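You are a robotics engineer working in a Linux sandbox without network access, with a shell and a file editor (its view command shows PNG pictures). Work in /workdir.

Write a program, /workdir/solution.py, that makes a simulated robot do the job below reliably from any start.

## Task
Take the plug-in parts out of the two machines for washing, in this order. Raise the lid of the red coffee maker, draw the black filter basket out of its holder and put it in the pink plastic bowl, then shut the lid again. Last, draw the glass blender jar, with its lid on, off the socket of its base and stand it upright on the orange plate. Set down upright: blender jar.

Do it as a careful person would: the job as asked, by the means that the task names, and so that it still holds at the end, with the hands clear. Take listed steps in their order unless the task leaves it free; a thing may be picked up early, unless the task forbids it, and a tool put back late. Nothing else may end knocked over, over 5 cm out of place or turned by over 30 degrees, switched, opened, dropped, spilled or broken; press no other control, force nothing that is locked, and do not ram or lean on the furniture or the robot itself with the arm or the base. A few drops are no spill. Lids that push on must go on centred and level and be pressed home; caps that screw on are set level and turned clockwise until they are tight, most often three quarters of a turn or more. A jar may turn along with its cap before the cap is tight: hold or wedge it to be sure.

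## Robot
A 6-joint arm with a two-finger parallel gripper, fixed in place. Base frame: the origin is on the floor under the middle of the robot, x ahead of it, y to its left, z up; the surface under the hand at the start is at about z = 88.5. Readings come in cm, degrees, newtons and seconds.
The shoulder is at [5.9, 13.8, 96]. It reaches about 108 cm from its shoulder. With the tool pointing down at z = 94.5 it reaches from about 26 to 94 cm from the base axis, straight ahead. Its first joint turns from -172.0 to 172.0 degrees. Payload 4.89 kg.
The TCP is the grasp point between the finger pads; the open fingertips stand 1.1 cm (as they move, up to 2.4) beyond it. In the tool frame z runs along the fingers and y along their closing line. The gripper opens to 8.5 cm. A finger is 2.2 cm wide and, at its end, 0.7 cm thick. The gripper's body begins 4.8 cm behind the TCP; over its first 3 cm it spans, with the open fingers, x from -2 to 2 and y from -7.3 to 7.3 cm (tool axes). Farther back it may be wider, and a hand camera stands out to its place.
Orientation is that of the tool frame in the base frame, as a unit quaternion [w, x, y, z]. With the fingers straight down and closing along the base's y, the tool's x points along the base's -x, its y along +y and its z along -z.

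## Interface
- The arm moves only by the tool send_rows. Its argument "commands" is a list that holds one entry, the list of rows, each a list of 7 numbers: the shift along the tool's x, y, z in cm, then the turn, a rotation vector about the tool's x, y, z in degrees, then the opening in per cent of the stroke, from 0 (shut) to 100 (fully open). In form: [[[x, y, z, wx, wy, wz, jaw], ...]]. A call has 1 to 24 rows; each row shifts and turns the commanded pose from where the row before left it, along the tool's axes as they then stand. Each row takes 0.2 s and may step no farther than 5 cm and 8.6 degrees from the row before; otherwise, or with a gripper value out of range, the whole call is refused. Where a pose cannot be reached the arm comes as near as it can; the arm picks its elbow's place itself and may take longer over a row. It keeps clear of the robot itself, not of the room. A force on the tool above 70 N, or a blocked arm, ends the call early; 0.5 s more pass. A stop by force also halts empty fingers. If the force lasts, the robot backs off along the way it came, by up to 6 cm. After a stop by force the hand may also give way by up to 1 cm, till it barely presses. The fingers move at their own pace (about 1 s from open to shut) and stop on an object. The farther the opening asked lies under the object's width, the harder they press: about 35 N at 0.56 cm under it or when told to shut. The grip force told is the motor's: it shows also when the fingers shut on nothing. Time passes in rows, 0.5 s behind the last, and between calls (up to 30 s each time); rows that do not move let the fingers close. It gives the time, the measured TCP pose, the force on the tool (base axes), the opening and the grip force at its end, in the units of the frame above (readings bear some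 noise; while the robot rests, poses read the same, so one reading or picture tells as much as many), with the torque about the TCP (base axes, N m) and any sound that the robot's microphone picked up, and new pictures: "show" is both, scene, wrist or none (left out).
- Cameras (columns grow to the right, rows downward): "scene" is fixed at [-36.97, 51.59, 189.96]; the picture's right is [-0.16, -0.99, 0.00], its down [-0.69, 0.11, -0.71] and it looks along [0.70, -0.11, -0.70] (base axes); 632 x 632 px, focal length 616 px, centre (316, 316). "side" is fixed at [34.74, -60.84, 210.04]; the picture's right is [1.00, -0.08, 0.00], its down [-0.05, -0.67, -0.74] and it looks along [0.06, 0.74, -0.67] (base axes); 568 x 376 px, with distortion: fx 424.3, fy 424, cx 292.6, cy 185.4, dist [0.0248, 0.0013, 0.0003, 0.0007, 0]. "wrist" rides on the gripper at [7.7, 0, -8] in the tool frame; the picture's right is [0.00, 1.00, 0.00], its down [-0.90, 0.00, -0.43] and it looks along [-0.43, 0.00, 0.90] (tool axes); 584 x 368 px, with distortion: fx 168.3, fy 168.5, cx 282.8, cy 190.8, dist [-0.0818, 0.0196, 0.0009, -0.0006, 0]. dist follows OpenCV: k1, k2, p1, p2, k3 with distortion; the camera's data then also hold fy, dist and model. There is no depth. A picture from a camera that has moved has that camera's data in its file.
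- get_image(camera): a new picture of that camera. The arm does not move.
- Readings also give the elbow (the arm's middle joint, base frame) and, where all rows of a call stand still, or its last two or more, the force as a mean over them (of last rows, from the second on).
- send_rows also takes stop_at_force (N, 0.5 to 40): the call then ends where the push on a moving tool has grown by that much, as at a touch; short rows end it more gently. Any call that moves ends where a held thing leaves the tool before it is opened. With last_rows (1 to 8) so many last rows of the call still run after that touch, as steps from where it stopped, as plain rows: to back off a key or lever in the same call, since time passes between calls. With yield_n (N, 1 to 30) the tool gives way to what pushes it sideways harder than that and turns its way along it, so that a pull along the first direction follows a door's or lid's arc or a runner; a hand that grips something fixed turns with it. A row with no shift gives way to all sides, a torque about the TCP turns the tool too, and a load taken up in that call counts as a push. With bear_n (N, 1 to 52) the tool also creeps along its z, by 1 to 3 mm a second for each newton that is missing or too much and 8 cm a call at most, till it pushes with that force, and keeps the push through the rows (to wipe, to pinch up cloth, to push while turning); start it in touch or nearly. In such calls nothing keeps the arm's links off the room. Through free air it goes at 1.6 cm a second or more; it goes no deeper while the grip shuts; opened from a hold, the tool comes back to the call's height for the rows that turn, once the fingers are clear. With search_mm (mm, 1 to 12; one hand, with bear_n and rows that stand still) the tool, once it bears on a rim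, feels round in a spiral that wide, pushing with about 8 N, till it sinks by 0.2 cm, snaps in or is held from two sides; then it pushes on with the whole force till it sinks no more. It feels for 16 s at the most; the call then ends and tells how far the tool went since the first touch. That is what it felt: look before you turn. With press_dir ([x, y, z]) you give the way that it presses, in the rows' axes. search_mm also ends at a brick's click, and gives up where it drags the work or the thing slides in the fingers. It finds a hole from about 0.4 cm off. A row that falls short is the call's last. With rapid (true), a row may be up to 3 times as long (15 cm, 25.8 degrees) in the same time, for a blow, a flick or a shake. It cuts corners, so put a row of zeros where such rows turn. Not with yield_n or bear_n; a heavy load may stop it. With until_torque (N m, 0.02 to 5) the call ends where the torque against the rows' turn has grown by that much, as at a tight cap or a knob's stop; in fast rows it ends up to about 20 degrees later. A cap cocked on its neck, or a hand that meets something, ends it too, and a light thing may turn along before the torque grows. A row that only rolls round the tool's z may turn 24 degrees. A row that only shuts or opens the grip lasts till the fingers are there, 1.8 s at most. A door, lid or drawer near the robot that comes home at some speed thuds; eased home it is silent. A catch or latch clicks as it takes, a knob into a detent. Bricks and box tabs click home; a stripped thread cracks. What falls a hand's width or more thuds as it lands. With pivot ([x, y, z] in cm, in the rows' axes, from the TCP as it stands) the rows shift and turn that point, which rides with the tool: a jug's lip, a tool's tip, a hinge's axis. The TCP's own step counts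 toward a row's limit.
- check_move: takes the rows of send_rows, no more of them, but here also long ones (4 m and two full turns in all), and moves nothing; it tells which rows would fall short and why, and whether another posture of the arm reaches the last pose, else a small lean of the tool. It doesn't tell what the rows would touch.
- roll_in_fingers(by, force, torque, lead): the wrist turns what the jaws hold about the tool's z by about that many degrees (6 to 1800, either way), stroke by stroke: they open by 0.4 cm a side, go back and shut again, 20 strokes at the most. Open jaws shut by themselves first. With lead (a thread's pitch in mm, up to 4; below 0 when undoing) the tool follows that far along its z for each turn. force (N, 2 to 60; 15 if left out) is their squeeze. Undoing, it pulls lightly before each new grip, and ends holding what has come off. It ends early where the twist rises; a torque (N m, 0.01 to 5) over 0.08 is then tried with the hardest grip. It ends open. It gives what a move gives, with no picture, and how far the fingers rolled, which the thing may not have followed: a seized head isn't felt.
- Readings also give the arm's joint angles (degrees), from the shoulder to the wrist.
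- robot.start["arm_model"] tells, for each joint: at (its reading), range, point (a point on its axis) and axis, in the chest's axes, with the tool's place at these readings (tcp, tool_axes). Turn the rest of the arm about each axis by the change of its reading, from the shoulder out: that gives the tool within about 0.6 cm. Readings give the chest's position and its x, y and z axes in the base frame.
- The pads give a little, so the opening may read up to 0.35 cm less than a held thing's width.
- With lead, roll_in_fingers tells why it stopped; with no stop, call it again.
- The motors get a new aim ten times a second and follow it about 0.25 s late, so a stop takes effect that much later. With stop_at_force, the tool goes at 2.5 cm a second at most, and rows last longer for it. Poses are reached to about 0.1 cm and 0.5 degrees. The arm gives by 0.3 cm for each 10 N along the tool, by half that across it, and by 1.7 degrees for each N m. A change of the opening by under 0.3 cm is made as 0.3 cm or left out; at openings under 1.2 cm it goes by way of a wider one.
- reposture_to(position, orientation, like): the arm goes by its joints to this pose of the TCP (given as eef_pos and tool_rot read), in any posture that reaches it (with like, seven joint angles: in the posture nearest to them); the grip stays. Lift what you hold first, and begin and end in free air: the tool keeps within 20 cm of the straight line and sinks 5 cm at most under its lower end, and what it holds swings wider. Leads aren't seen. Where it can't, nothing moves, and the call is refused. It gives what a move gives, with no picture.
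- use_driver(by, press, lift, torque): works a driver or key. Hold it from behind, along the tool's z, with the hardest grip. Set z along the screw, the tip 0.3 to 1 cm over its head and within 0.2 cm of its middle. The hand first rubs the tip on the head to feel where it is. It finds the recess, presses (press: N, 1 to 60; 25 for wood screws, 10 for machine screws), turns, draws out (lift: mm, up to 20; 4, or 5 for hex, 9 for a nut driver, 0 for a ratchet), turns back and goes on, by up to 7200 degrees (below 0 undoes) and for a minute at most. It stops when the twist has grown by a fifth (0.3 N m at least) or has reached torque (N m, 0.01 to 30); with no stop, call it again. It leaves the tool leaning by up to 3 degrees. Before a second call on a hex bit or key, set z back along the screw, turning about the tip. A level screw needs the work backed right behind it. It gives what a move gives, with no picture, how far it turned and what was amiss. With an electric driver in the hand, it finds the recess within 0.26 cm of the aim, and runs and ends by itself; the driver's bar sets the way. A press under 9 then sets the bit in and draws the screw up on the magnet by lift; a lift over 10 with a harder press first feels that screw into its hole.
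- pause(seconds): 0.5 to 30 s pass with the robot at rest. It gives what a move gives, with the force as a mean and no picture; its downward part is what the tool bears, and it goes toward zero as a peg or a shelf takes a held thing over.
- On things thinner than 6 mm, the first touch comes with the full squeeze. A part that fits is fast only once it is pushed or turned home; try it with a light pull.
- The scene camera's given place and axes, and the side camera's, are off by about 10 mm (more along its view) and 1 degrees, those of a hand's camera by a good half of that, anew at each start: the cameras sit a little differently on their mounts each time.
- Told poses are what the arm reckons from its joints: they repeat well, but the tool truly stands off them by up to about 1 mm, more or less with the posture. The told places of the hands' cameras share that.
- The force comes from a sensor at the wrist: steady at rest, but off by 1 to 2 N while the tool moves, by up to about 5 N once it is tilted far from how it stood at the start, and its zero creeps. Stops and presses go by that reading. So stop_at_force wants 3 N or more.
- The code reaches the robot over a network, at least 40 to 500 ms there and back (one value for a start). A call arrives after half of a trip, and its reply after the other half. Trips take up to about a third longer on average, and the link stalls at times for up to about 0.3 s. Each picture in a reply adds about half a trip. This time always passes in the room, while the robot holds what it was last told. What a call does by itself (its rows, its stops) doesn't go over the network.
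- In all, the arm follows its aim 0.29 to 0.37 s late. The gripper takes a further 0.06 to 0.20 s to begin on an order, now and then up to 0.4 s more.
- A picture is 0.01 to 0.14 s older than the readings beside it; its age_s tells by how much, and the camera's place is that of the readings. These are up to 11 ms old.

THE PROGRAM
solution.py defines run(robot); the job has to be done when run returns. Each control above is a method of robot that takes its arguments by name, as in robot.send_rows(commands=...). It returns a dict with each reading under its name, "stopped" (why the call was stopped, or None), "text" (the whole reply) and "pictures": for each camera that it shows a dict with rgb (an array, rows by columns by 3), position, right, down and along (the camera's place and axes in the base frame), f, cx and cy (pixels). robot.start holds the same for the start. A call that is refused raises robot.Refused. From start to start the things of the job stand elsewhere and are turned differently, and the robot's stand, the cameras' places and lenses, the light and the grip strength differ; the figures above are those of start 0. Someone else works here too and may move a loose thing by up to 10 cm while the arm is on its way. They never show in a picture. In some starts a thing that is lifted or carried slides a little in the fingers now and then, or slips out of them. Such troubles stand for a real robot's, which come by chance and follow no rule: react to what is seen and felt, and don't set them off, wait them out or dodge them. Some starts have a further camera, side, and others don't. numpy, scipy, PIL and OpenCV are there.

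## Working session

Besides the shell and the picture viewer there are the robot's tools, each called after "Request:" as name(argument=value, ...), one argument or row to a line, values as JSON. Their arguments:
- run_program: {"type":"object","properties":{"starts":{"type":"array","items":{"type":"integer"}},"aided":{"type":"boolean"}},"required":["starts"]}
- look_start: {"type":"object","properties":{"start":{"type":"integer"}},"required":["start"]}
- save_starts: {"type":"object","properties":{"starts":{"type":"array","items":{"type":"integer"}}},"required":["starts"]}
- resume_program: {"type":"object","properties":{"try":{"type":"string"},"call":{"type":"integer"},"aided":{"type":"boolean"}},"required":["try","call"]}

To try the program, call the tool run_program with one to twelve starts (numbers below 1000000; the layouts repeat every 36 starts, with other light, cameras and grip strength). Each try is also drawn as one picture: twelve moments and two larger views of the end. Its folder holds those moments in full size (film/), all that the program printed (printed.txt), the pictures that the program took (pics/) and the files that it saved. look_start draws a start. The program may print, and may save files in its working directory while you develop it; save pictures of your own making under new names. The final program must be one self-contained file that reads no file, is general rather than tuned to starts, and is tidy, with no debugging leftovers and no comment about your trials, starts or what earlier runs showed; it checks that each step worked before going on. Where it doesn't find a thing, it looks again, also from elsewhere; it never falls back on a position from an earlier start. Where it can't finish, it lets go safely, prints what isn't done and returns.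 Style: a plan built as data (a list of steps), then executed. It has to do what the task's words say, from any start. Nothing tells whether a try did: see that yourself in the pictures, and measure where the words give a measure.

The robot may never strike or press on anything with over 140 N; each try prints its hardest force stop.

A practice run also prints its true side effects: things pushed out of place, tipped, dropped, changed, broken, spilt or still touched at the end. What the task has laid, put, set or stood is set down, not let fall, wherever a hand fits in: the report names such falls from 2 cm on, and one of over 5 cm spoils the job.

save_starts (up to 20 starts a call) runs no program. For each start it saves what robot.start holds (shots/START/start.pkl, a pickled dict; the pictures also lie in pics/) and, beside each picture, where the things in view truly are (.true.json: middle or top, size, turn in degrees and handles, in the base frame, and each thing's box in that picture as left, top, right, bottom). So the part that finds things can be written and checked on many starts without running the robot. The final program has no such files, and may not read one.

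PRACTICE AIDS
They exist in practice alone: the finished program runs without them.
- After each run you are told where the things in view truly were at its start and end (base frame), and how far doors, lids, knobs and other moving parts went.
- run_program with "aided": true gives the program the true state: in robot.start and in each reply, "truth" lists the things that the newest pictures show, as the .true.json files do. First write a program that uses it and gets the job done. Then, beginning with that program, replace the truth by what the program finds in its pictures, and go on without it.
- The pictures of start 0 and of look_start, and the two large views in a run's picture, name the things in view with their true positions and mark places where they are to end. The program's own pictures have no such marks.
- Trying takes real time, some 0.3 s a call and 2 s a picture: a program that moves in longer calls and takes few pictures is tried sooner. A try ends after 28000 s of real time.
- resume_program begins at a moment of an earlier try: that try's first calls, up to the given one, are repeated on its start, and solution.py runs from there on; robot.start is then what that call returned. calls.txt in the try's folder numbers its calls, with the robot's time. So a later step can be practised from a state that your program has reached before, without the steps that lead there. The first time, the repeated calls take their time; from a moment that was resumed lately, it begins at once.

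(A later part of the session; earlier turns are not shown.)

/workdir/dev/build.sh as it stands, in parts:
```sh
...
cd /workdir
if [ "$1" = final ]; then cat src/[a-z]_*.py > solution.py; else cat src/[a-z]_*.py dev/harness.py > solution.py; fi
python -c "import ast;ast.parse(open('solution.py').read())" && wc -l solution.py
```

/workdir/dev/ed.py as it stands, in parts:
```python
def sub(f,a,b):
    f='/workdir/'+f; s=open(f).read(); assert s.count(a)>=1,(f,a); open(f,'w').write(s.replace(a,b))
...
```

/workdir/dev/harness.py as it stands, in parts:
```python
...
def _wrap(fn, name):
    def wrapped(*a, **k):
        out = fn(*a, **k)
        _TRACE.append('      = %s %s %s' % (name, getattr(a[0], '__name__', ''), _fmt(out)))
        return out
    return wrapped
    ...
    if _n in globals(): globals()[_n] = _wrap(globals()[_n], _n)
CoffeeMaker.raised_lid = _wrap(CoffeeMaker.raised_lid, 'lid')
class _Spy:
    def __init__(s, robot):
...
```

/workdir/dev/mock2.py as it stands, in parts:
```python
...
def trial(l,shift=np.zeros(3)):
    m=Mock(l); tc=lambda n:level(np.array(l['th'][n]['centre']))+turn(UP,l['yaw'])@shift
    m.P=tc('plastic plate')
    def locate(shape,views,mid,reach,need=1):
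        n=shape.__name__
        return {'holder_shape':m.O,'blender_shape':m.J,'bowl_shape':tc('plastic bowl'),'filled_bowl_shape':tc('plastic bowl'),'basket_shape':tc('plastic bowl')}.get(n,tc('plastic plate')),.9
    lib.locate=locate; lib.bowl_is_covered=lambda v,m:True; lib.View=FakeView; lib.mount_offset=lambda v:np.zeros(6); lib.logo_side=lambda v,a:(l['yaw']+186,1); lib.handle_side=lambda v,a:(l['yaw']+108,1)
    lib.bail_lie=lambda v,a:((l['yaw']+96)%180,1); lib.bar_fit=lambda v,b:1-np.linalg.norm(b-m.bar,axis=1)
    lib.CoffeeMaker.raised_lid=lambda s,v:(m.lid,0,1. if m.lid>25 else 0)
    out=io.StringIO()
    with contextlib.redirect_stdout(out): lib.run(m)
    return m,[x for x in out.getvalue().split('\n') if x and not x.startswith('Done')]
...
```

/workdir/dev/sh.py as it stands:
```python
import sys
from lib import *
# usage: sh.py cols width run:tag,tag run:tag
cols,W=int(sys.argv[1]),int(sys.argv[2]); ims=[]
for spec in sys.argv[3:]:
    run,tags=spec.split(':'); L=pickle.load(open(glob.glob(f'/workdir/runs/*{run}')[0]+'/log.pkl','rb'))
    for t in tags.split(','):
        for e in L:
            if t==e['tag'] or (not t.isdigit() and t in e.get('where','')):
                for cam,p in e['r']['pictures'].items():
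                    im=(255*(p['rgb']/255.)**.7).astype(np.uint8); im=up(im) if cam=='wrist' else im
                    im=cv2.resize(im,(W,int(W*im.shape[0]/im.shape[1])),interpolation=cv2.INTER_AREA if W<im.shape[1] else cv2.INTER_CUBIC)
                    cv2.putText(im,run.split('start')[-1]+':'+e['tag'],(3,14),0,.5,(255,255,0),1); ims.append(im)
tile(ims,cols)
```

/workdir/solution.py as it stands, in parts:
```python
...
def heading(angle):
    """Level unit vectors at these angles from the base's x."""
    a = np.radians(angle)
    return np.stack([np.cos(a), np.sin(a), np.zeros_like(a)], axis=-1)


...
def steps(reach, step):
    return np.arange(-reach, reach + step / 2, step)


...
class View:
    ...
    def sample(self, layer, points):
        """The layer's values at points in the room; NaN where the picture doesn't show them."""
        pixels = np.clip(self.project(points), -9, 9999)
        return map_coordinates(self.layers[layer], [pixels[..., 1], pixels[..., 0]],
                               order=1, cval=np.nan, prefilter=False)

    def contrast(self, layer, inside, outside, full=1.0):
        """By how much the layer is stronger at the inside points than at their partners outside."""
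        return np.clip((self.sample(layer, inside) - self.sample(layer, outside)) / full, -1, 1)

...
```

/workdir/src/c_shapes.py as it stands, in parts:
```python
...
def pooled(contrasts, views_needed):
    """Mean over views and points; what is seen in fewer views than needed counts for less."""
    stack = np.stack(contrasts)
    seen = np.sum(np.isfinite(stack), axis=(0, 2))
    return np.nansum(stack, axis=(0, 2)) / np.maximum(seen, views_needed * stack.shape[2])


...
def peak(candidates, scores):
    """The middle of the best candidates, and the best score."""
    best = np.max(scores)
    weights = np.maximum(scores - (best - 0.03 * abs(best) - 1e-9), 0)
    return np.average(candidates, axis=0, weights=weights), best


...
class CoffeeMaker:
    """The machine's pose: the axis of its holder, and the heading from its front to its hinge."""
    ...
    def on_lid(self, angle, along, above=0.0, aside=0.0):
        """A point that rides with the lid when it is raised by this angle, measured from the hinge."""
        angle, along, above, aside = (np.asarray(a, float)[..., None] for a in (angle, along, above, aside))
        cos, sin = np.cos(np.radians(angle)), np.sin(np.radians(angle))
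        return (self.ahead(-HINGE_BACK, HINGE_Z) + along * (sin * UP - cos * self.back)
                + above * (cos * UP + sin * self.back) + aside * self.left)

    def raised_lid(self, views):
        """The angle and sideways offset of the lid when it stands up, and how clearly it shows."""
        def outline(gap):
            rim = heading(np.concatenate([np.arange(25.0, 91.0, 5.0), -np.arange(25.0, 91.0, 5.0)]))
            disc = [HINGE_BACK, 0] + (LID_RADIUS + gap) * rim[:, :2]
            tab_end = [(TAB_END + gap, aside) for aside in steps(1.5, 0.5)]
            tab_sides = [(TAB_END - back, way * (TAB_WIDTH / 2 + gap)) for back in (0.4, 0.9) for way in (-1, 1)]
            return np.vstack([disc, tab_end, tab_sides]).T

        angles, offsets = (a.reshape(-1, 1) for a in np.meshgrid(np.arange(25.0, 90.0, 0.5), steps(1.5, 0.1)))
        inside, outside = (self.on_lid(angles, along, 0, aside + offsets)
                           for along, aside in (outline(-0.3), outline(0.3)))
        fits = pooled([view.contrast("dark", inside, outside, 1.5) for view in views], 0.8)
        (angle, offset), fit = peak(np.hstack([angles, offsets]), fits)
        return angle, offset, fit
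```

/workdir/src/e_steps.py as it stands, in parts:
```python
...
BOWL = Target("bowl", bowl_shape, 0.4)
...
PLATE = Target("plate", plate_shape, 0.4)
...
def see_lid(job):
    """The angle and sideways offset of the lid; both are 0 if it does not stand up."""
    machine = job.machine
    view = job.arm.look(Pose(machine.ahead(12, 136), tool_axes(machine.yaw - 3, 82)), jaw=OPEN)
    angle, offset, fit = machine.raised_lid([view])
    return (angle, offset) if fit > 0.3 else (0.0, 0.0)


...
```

View /workdir/dev/m1.png

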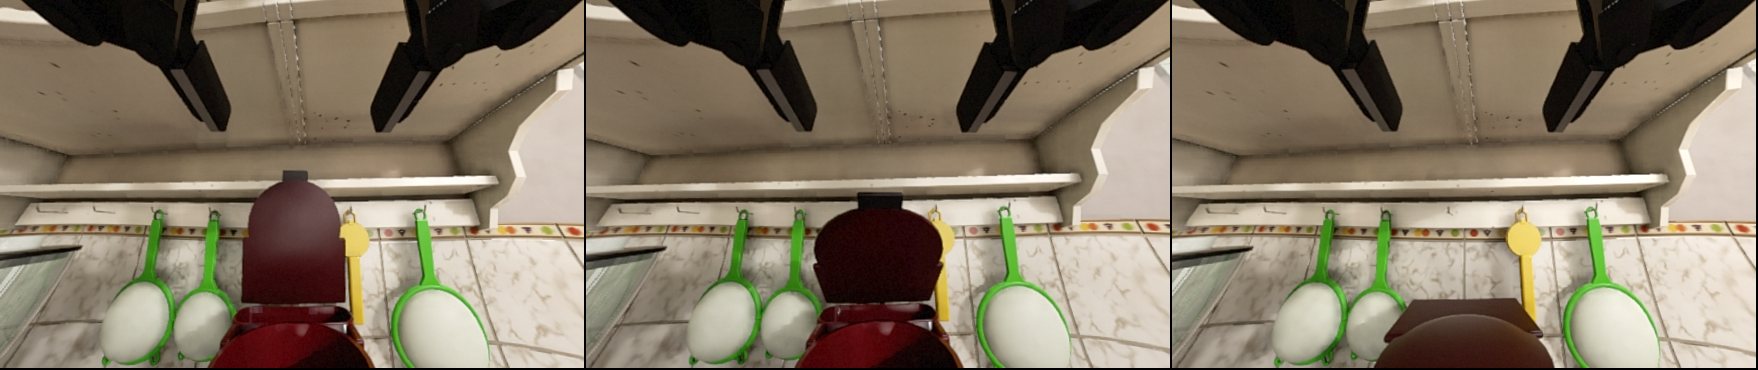

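```bash
cd /workdir; cat > /tmp/e8.py <<'EOF'
from ed import *
C='src/c_shapes.py'
sub(C,'''"""The angle and sideways offset of the lid when it stands up, and how clearly it shows."""''','''"""The angle and sideways offset at which a raised lid fits the view best."""''')
sub(C,"def raised_lid(self, views):","def raised_lid(self, view):")
sub(C,'''        fits = pooled([view.contrast("dark", inside, outside, 1.5) for view in views], 0.8)
        (angle, offset), fit = peak(np.hstack([angles, offsets]), fits)
        return angle, offset, fit
''','''        fits = pooled([view.contrast("dark", inside, outside, 1.5)], 0.8)
        return peak(np.hstack([angles, offsets]), fits)[0]

    def lid_shows(self, view, angle):
        """Whether the view is darker where the lid would be at this angle than beside it."""
        along = np.arange(12.0, 20.0)[:, None]
        face, wall = (view.sample("dark", self.on_lid(angle, along, 0, aside)) for aside in (steps(3, 1), [-10, 10]))
        return np.nanmedian(face) - np.nanmedian(wall) > 0.3
''')
sub('src/e_steps.py','''    angle, offset, fit = machine.raised_lid([view])
    return (angle, offset) if fit > 0.3 else (0.0, 0.0)''','''    angle, offset = machine.raised_lid(view)
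    return (angle, offset) if machine.lid_shows(view, angle) else (0.0, 0.0)''')
sub('dev/mock2.py',"lambda s,v:(m.lid,0,1. if m.lid>25 else 0)","lambda s,v:(m.lid,0); lib.CoffeeMaker.lid_shows=lambda s,v,a:a>25")
sub('dev/harness.py',"CoffeeMaker.raised_lid = _wrap(CoffeeMaker.raised_lid, 'lid')","CoffeeMaker.raised_lid = _wrap(CoffeeMaker.raised_lid, 'lid')\nCoffeeMaker.lid_shows = _wrap(CoffeeMaker.lid_shows, 'shows')")
EOF
dev/py /tmp/e8.py; cat > dev/fault_move.py <<'EOF'

# fault: the remembered places are 10 cm off, as if the bowl and the plate had been moved
_ANG = {47: (0, 0), 48: (180, 180), 49: (90, 90), 50: (-90, -90)}
def _angles(job):
    key = int(round(job.places[PLATE][0])), int(round(job.places[PLATE][1]))
    table = {(43, 7): (0, 0), (58, 21): (180, 180), (59, 36): (-90, -90), (53, 10): (90, 90), (34, -22): (0, -45), (19, 42): (135, 45)}
    return min(table.items(), key=lambda kv: np.hypot(kv[0][0] - key[0], kv[0][1] - key[1]))[1]
_tfb, _lj, _seen = turned_for_bowl, lower_jar, {}
def turned_for_bowl(job, basket):
    _seen.setdefault('a', _angles(job))
    if 'b' not in _seen: _seen['b'] = 1; job.places[BOWL] = job.places[BOWL] + 10 * heading(_seen['a'][0]); print('bowl belief', _seen['a'][0])
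    return _tfb(job, basket)
def lower_jar(job, jar):
    if 'p' not in _seen: _seen['p'] = 1; job.places[PLATE] = job.places[PLATE] + 10 * heading(_seen['a'][1]); print('plate belief', _seen['a'][1])
    return _lj(job, jar)
EOF
dev/build.sh; cat dev/fault_move.py >> solution.py; awk 'length>120{print FILENAME": "FNR": "length}' src/*; cd dev; ./py mock2.py | head -3 | cut -c1-150
```

```text
1210 solution.py
calls 107 t 107.00000000000098
                       dq, q1 q2 q3 q4 q5 q6 ranges, top, hand: cm/blender/moka/microwave; links: corner/microwave/bowl/counter
                survey  16  -79..19    -29..12     47..116    41..152    63..90    -75..17   173.4 [ 8.8 17.1 10.1 23.8  7.6 36.9 30.2 38.8]
```

Request:
run_program(
  starts=[47,48,49,50,45,38],
  aided=true,
)

```text
start 47: the program ran to its end; ended at 290 s after 119 calls; force stops 0; side effects: none; picture: runs/026_start47/film.png
truly, at the start (base frame, cm): coffee maker lid middle [85.6, -23.2, 120.2], turned to 8.8 degrees (shut 0.0, open 82.0); filter basket middle [82.5, -23.5, 113.0], turned -84.0 degrees; plastic bowl middle [48.0, -23.6, 91.8], turned 4.0 degrees; blender jar middle [88.4, 27.3, 113.8], turned 108.0 degrees; plastic plate middle [42.9, 7.4, 89.5], turned -73.0 degrees; crockery cupboard middle door middle [53.1, -13.7, 178.5], turned to 70.0 degrees (shut 0.0, open 100.0)
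truly, at the end (base frame, cm): coffee maker lid middle [85.3, -23.2, 118.7], turned to -0.0 degrees (shut 0.0, open 82.0); filter basket middle [48.0, -23.6, 94.1], turned -83.0 degrees; plastic bowl middle [48.0, -23.6, 91.8], turned 4.0 degrees; blender jar middle [43.2, 9.4, 101.0], turned 75.0 degrees; plastic plate middle [42.9, 7.3, 89.5], turned -73.0 degrees; blender lid middle [42.7, 7.7, 113.6], turned -105.0 degrees; blender rotor middle [42.7, 7.6, 92.7], turned to -0.0 degrees (shut 0.0, open 360.0); coffee carafe middle [80.6, -20.8, 99.6], turned 122.0 degrees; coffee maker switch middle [73.6, -22.2, 90.3], slid to -0.0 (shut 0.0, open 0.3); moka pot top middle [88.2, 0.2, 102.9], turned -30.0 degrees; coffee maker middle [84.5, -23.3, 103.3], turned -83.0 degrees
truly, parts that move: coffee maker lid turns from 0 (shut) to 82 (open) degrees: 8.8 at the start, -0 to 78.9 on the way, -0 at the end; crockery cupboard middle door turns from 0 (shut) to 100 (open) degrees: 70 at the start, 70 to 70 on the way, 70 at the end; coffee maker switch slides from 0 (shut) to 3 (open) mm: -0 at the start, -0 to -0 on the way, -0 at the end; blender dial turns from 0 (shut) to 120 (open) degrees: 0 at the start, 0 to 0 on the way, 0 at the end; microwave power dial turns from 0 (shut) to 140 (open) degrees: 0 at the start, 0 to 0 on the way, 0 at the end; microwave door turns from 0 (shut) to 95 (open) degrees: 0 at the start, 0 to 0 on the way, 0 at the end; microwave time dial turns from 0 (shut) to 240 (open) degrees: -0 at the start, -0 to -0 on the way, -0 at the end; corner cupboard right door turns from 0 (shut) to 100 (open) degrees: 0 at the start, 0 to 0 on the way, 0 at the end
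Done: find the machines, the bowl and the plate
Done: measure the coffee maker
Done: raise the coffee maker's lid
bowl belief 0
Done: put the filter basket in the bowl
Done: shut the coffee maker's lid
plate belief 0
Done: stand the blender jar on the plate

start 48: the program ran to its end; ended at 248 s after 115 calls; force stops 0; side effects: none; picture: runs/026_start48/film.png
truly, at the start (base frame, cm): coffee maker lid middle [85.6, -18.2, 120.2], turned to 8.8 degrees (shut 0.0, open 82.0); filter basket middle [82.5, -18.5, 113.0], turned -84.0 degrees; plastic bowl middle [49.9, -28.2, 91.8], turned -14.0 degrees; blender jar middle [88.4, 32.3, 113.8], turned 108.0 degrees; plastic plate middle [58.3, 20.9, 89.5], turned -172.0 degrees; crockery cupboard middle door middle [53.1, -8.7, 178.5], turned to 70.0 degrees (shut 0.0, open 100.0)
truly, at the end (base frame, cm): coffee maker lid middle [85.5, -18.1, 118.7], turned to -0.0 degrees (shut 0.0, open 82.0); filter basket middle [49.8, -28.2, 94.1], turned -84.0 degrees; plastic bowl middle [49.9, -28.2, 91.8], turned -14.0 degrees; blender jar middle [58.8, 22.9, 101.0], turned 87.0 degrees; plastic plate middle [58.3, 20.9, 89.5], turned -172.0 degrees; blender lid middle [58.7, 21.0, 113.6], turned -93.0 degrees; blender rotor middle [58.7, 21.0, 92.7], turned to 0.0 degrees (shut 0.0, open 360.0); coffee carafe middle [80.8, -15.7, 99.6], turned 121.0 degrees; moka pot top middle [88.2, 5.2, 102.9], turned -30.0 degrees; coffee maker switch middle [73.7, -17.0, 90.3], slid to -0.0 (shut 0.0, open 0.3); moka pot middle [86.5, 6.2, 92.5], turned -30.0 degrees; coffee maker middle [84.7, -18.2, 103.3], turned -84.0 degrees; strainer middle [99.5, 2.1, 119.7], turned -90.0 degrees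; blender dial middle [81.8, 28.2, 94.9], turned to 0.0 degrees (shut 0.0, open 120.0)
truly, parts that move: coffee maker lid turns from 0 (shut) to 82 (open) degrees: 8.8 at the start, -0 to 78.7 on the way, -0 at the end; crockery cupboard middle door turns from 0 (shut) to 100 (open) degrees: 70 at the start, 70 to 70 on the way, 70 at the end; microwave power dial turns from 0 (shut) to 140 (open) degrees: 0 at the start, 0 to 0 on the way, 0 at the end; microwave time dial turns from 0 (shut) to 240 (open) degrees: -0 at the start, -0 to -0 on the way, -0 at the end; microwave start button slides from 0 (shut) to 3 (open) mm: -0 at the start, -0 to -0 on the way, -0 at the end; microwave stop button slides from 0 (shut) to 3 (open) mm: -0 at the start, -0 to -0 on the way, -0 at the end; blender dial turns from 0 (shut) to 120 (open) degrees: 0 at the start, 0 to 0 on the way, 0 at the end; microwave door turns from 0 (shut) to 95 (open) degrees: 0 at the start, 0 to 0 on the way, 0 at the end
Done: find the machines, the bowl and the plate
Done: measure the coffee maker
Done: raise the coffee maker's lid
bowl belief 180
Done: put the filter basket in the bowl
Done: shut the coffee maker's lid
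plate belief 180
Done: stand the blender jar on the plate

start 49: the program ran to its end; ended at 251 s after 115 calls; force stops 0; side effects: none; picture: runs/026_start49/film.png
truly, at the start (base frame, cm): coffee maker lid middle [85.6, -13.2, 120.2], turned to 8.8 degrees (shut 0.0, open 82.0); filter basket middle [82.5, -13.5, 113.0], turned -84.0 degrees; plastic bowl middle [61.1, 4.3, 91.8], turned 176.0 degrees; blender jar middle [88.4, 37.3, 113.8], turned 108.0 degrees; plastic plate middle [59.5, 35.9, 89.5], turned -94.0 degrees; crockery cupboard right door middle [51.2, -49.4, 178.5], turned to 81.0 degrees (shut 0.0, open 100.0)
truly, at the end (base frame, cm): coffee maker lid middle [85.4, -13.2, 118.7], turned to -0.0 degrees (shut 0.0, open 82.0); filter basket middle [61.1, 4.3, 94.1], turned -83.0 degrees; plastic bowl middle [61.1, 4.3, 91.8], turned 176.0 degrees; blender jar middle [59.6, 37.7, 101.0], turned 112.0 degrees; plastic plate middle [59.5, 35.9, 89.5], turned -94.0 degrees; blender lid middle [60.3, 36.0, 113.6], turned -68.0 degrees; moka pot top middle [88.2, 10.2, 102.9], turned -30.0 degrees; blender rotor middle [60.3, 36.0, 92.7], turned to 0.0 degrees (shut 0.0, open 360.0); coffee carafe middle [80.6, -10.9, 99.6], turned 122.0 degrees; blender dial middle [81.8, 33.2, 94.9], turned to 0.0 degrees (shut 0.0, open 120.0); moka pot middle [86.5, 11.2, 92.5], turned -30.0 degrees; coffee maker switch middle [73.6, -12.2, 90.3], slid to -0.0 (shut 0.0, open 0.3); microwave power dial middle [72.5, 50.1, 106.3], turned to 0.0 degrees (shut 0.0, open 140.0); strainer middle [99.5, 7.1, 119.7], turned -90.0 degrees; strainer middle [99.6, 22.1, 119.1], turned -90.0 degrees; microwave time dial middle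 [72.5, 50.1, 100.0], turned to -0.0 degrees (shut 0.0, open 240.0)
truly, parts that move: coffee maker lid turns from 0 (shut) to 82 (open) degrees: 8.8 at the start, -0 to 79.8 on the way, -0 at the end; crockery cupboard right door turns from 0 (shut) to 100 (open) degrees: 81 at the start, 81 to 81 on the way, 81 at the end; microwave power dial turns from 0 (shut) to 140 (open) degrees: 0 at the start, 0 to 0 on the way, 0 at the end; coffee maker switch slides from 0 (shut) to 3 (open) mm: -0 at the start, -0 to -0 on the way, -0 at the end; squeezer arm turns from 0 (shut) to 130 (open) degrees: 0 at the start, 0 to 0 on the way, 0 at the end; sandwich maker lid turns from 0 (shut) to 100 (open) degrees: -0 at the start, -0 to -0 on the way, -0 at the end; blender dial turns from 0 (shut) to 120 (open) degrees: 0 at the start, 0 to 0 on the way, 0 at the end; microwave time dial turns from 0 (shut) to 240 (open) degrees: -0 at the start, -0 to -0 on the way, -0 at the end
Done: find the machines, the bowl and the plate
Done: measure the coffee maker
Done: raise the coffee maker's lid
bowl belief -90
Done: put the filter basket in the bowl
Done: shut the coffee maker's lid
plate belief -90
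Done: stand the blender jar on the plate

start 50: the program ran to its end; ended at 254 s after 115 calls; force stops 0; side effects: none; picture: runs/026_start50/film.png
truly, at the start (base frame, cm): coffee maker lid middle [90.6, -18.2, 120.2], turned to 8.8 degrees (shut 0.0, open 82.0); filter basket middle [87.5, -18.5, 113.0], turned -84.0 degrees; plastic bowl middle [49.5, -29.6, 91.8], turned -166.0 degrees; blender jar middle [93.4, 32.3, 113.8], turned 108.0 degrees; plastic plate middle [53.1, 9.8, 89.5], turned 119.0 degrees
truly, at the end (base frame, cm): coffee maker lid middle [90.4, -18.1, 118.7], turned to -0.0 degrees (shut 0.0, open 82.0); filter basket middle [49.6, -29.6, 94.1], turned -83.0 degrees; plastic bowl middle [49.5, -29.6, 91.8], turned -166.0 degrees; blender jar middle [53.9, 11.6, 101.0], turned 78.0 degrees; plastic plate middle [53.1, 9.8, 89.5], turned 119.0 degrees; blender lid middle [53.5, 9.8, 113.6], turned -102.0 degrees; blender rotor middle [53.5, 9.8, 92.7], turned to 0.0 degrees (shut 0.0, open 360.0); coffee carafe middle [85.7, -15.8, 99.6], turned 122.0 degrees; coffee maker switch middle [78.6, -17.1, 90.3], slid to -0.0 (shut 0.0, open 0.3); moka pot top middle [93.2, 5.2, 102.9], turned -30.0 degrees
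truly, parts that move: coffee maker lid turns from 0 (shut) to 82 (open) degrees: 8.8 at the start, -0 to 78.6 on the way, -0 at the end; microwave power dial turns from 0 (shut) to 140 (open) degrees: 0 at the start, 0 to 0 on the way, 0 at the end; coffee maker switch slides from 0 (shut) to 3 (open) mm: -0 at the start, -0 to -0 on the way, -0 at the end; squeezer arm turns from 0 (shut) to 130 (open) degrees: 0 at the start, 0 to 0 on the way, 0 at the end; sandwich maker lid turns from 0 (shut) to 100 (open) degrees: -0 at the start, -0 to -0 on the way, -0 at the end; cutlery chest upper drawer slides from 0 (shut) to 380 (open) mm: 0 at the start, 0 to 0 on the way, 0 at the end; blender dial turns from 0 (shut) to 120 (open) degrees: 0 at the start, 0 to 0 on the way, 0 at the end; blender rotor turns from 0 (shut) to 360 (open) degrees: 0 at the start, 0 to 0 on the way, 0 at the end
Done: find the machines, the bowl and the plate
Done: measure the coffee maker
Done: raise the coffee maker's lid
bowl belief 90
Done: put the filter basket in the bowl
Done: shut the coffee maker's lid
plate belief 90
Done: stand the blender jar on the plate

start 45: the program ran to its end; ended at 118 s after 50 calls; force stops 0; side effects: none; picture: runs/026_start45/film.png
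truly, at the start (base frame, cm): coffee maker lid middle [44.1, -69.9, 120.2], turned to 8.8 degrees (shut 0.0, open 82.0); filter basket middle [41.7, -67.9, 113.0], turned -129.0 degrees; plastic bowl middle [14.4, -53.2, 91.8], turned 160.0 degrees; blender jar middle [81.8, -36.2, 113.8], turned 63.0 degrees; plastic plate middle [33.9, -21.8, 89.5], turned 138.0 degrees; microwave door middle [83.4, 4.7, 102.5], turned to 0.0 degrees (shut 0.0, open 95.0)
truly, at the end (base frame, cm): coffee maker lid middle [50.1, -74.7, 128.0], turned to 79.9 degrees (shut 0.0, open 82.0); filter basket middle [14.5, -53.0, 94.1], turned -107.0 degrees; plastic bowl middle [14.5, -53.1, 91.8], turned 160.0 degrees; blender jar middle [81.8, -36.2, 113.8], turned 63.0 degrees; plastic plate middle [33.9, -21.8, 89.5], turned 138.0 degrees; coffee carafe middle [42.4, -64.8, 99.6], turned 76.0 degrees; coffee maker switch middle [36.6, -60.7, 90.3], slid to -0.0 (shut 0.0, open 0.3)
truly, parts that move: coffee maker lid turns from 0 (shut) to 82 (open) degrees: 8.8 at the start, 8.8 to 79.9 on the way, 79.9 at the end; microwave door turns from 0 (shut) to 95 (open) degrees: 0 at the start, 0 to 0 on the way, 0 at the end; microwave power dial turns from 0 (shut) to 140 (open) degrees: 0 at the start, 0 to 0 on the way, 0 at the end; microwave time dial turns from 0 (shut) to 240 (open) degrees: -0 at the start, -0 to -0 on the way, -0 at the end; corner cupboard right door turns from 0 (shut) to 100 (open) degrees: 0 at the start, 0 to 0 on the way, 0 at the end; blender dial turns from 0 (shut) to 120 (open) degrees: 0 at the start, 0 to 0 on the way, 0 at the end; blender rotor turns from 0 (shut) to 360 (open) degrees: 0 at the start, 0 to 0 on the way, 0 at the end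; microwave start button slides from 0 (shut) to 3 (open) mm: -0 at the start, -0 to -0 on the way, -0 at the end
Done: find the machines, the bowl and the plate
Done: measure the coffee maker
Done: raise the coffee maker's lid
bowl belief 0
put the filter basket in the bowl: the bowl is not to be seen
put the filter basket in the bowl: the arm fell short of its goal
put the filter basket in the bowl: the arm fell short of its goal
put the filter basket in the bowl: the arm fell short of its goal
put the filter basket in the bowl: the arm fell short of its goal
Not done: put the filter basket in the bowl; shut the coffee maker's lid; stand the blender jar on the plate

start 38: the program ran to its end; ended at 272 s after 123 calls; force stops 0; side effects: none; picture: runs/026_start38/film.png
truly, at the start (base frame, cm): coffee maker lid middle [73.4, 47.7, 120.2], turned to 8.8 degrees (shut 0.0, open 82.0); filter basket middle [71.4, 45.2, 113.0], turned -39.0 degrees; plastic bowl middle [39.5, 13.2, 91.8], turned -20.0 degrees; blender jar middle [39.7, 85.3, 113.8], turned 153.0 degrees; plastic plate middle [18.7, 41.5, 89.5], turned -45.0 degrees
truly, at the end (base frame, cm): coffee maker lid middle [73.2, 47.6, 118.7], turned to -0.0 degrees (shut 0.0, open 82.0); filter basket middle [39.5, 13.1, 94.1], turned 2.0 degrees; plastic bowl middle [39.5, 13.2, 91.8], turned -20.0 degrees; blender jar middle [17.8, 43.5, 101.0], turned 132.0 degrees; plastic plate middle [18.7, 41.5, 89.5], turned -45.0 degrees; blender lid middle [19.1, 42.1, 113.6], turned -48.0 degrees; blender rotor middle [19.1, 42.1, 92.7], turned to 0.0 degrees (shut 0.0, open 360.0); coffee carafe middle [68.2, 45.9, 99.6], turned 167.0 degrees; moka pot top middle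 [58.7, 66.1, 102.9], turned 15.0 degrees; coffee maker switch middle [64.2, 40.0, 90.3], slid to -0.0 (shut 0.0, open 0.3); moka pot middle [56.8, 65.5, 92.5], turned 15.0 degrees
truly, parts that move: coffee maker lid turns from 0 (shut) to 82 (open) degrees: 8.8 at the start, -0 to 78.6 on the way, -0 at the end; coffee maker switch slides from 0 (shut) to 3 (open) mm: -0 at the start, -0 to -0 on the way, -0 at the end; squeezer arm turns from 0 (shut) to 130 (open) degrees: 0 at the start, 0 to 0 on the way, 0 at the end; cutlery chest upper drawer slides from 0 (shut) to 380 (open) mm: 0 at the start, 0 to 0 on the way, 0 at the end; microwave power dial turns from 0 (shut) to 140 (open) degrees: 0 at the start, 0 to 0 on the way, 0 at the end; microwave time dial turns from 0 (shut) to 240 (open) degrees: -0 at the start, -0 to -0 on the way, -0 at the end; blender rotor turns from 0 (shut) to 360 (open) degrees: 0 at the start, 0 to 0 on the way, 0 at the end; blender dial turns from 0 (shut) to 120 (open) degrees: 0 at the start, 0 to 0 on the way, 0 at the end
Done: find the machines, the bowl and the plate
Done: measure the coffee maker
Done: raise the coffee maker's lid
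bowl belief 135
Done: put the filter basket in the bowl
Done: shut the coffee maker's lid
plate belief 45
Done: stand the blender jar on the plate
```

```bash
cd /workdir; grep -A60 -m1 'lower_basket' runs/026_start45/trace.txt | grep -v TRUE | sed -E 's/ F\[[^]]*\] M\[[^]]*\]//' | cut -c1-230; cd dev; ./py sh.py 3 520 026_start45:lower_basket
```

```text
38 89s look<find<lower_basket p[22.19 -57.0 118.28] w0.57 q[-100 4 86 94 60 10]   
      = locate bowl_shape ([14.54 -53.24 0.00] 0.94)
39 91s move<lower_basket<move_basket p[14.14 -53.1 113.25] w0.57 q[-110 -2 98 95 60 -1]   
40 92s grip<put_basket_down<free_hand p[14.13 -53.1 113.26] w0.57 q[-110 -2 98 95 60 -1]   
41 98s move<put_basket_down<free_hand p[14.04 -52.99 101.31] w0.57 q[-110 2 112 113 60 -2] feel5  
42 100s move<put_basket_down<free_hand p[14.05 -53.04 99.46] w0.57 q[-110 4 113 116 60 -1] feel5 stopped in row 6: the force on the tool changed by as much a 
43 101s grip<leave_bail<put_basket_down p[14.05 -52.94 99.48] w2.58 q[-110 3 114 116 60 -2]   
44 104s move<leave_bail<put_basket_down p[12.17 -52.37 102.98] w2.58 q[-112 1 110 109 60 -4] feel4  
45 106s move<free_hand p[10.74 -51.94 105.56] w2.58 q[-114 -1 108 104 60 -6] feel6  
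46 113s move<free_hand p[10.72 -51.92 121.4] w2.58 q[-114 -3 86 80 60 -6] feel6  out of reach approached as far as the arm can: row 11 (row 11: the arm would meet the robot's body; short by 0.7 cm and 0.0 degrees)
47 115s move<turn_towards<see_bail p[10.72 -51.92 121.4] w8.51 q[-114 -3 86 80 60 -6]   out of reach approached as far as the arm can: row 1 (row 1: the arm would meet the robot's body; short by 2.4 cm and 7.0 degrees)
48 116s move<turn_towards<see_bail p[10.72 -51.92 121.4] w8.51 q[-114 -3 86 80 60 -6]   out of reach approached as far as the arm can: row 1 (row 1: the arm would meet the robot's body; short by 2.4 cm and 7.0 degrees)
49 117s move<turn_towards<see_bail p[10.72 -51.92 121.4] w8.51 q[-114 -3 86 80 60 -6]   out of reach approached as far as the arm can: row 1 (row 1: the arm would meet the robot's body; short by 2.4 cm and 7.0 degrees)
50 118s move<turn_towards<see_bail p[10.72 -51.92 121.4] w8.51 q[-114 -3 86 80 60 -6]   out of reach approached as far as the arm can: row 1 (row 1: the arm would meet the robot's body; short by 2.4 cm and 7.0 degrees)
```

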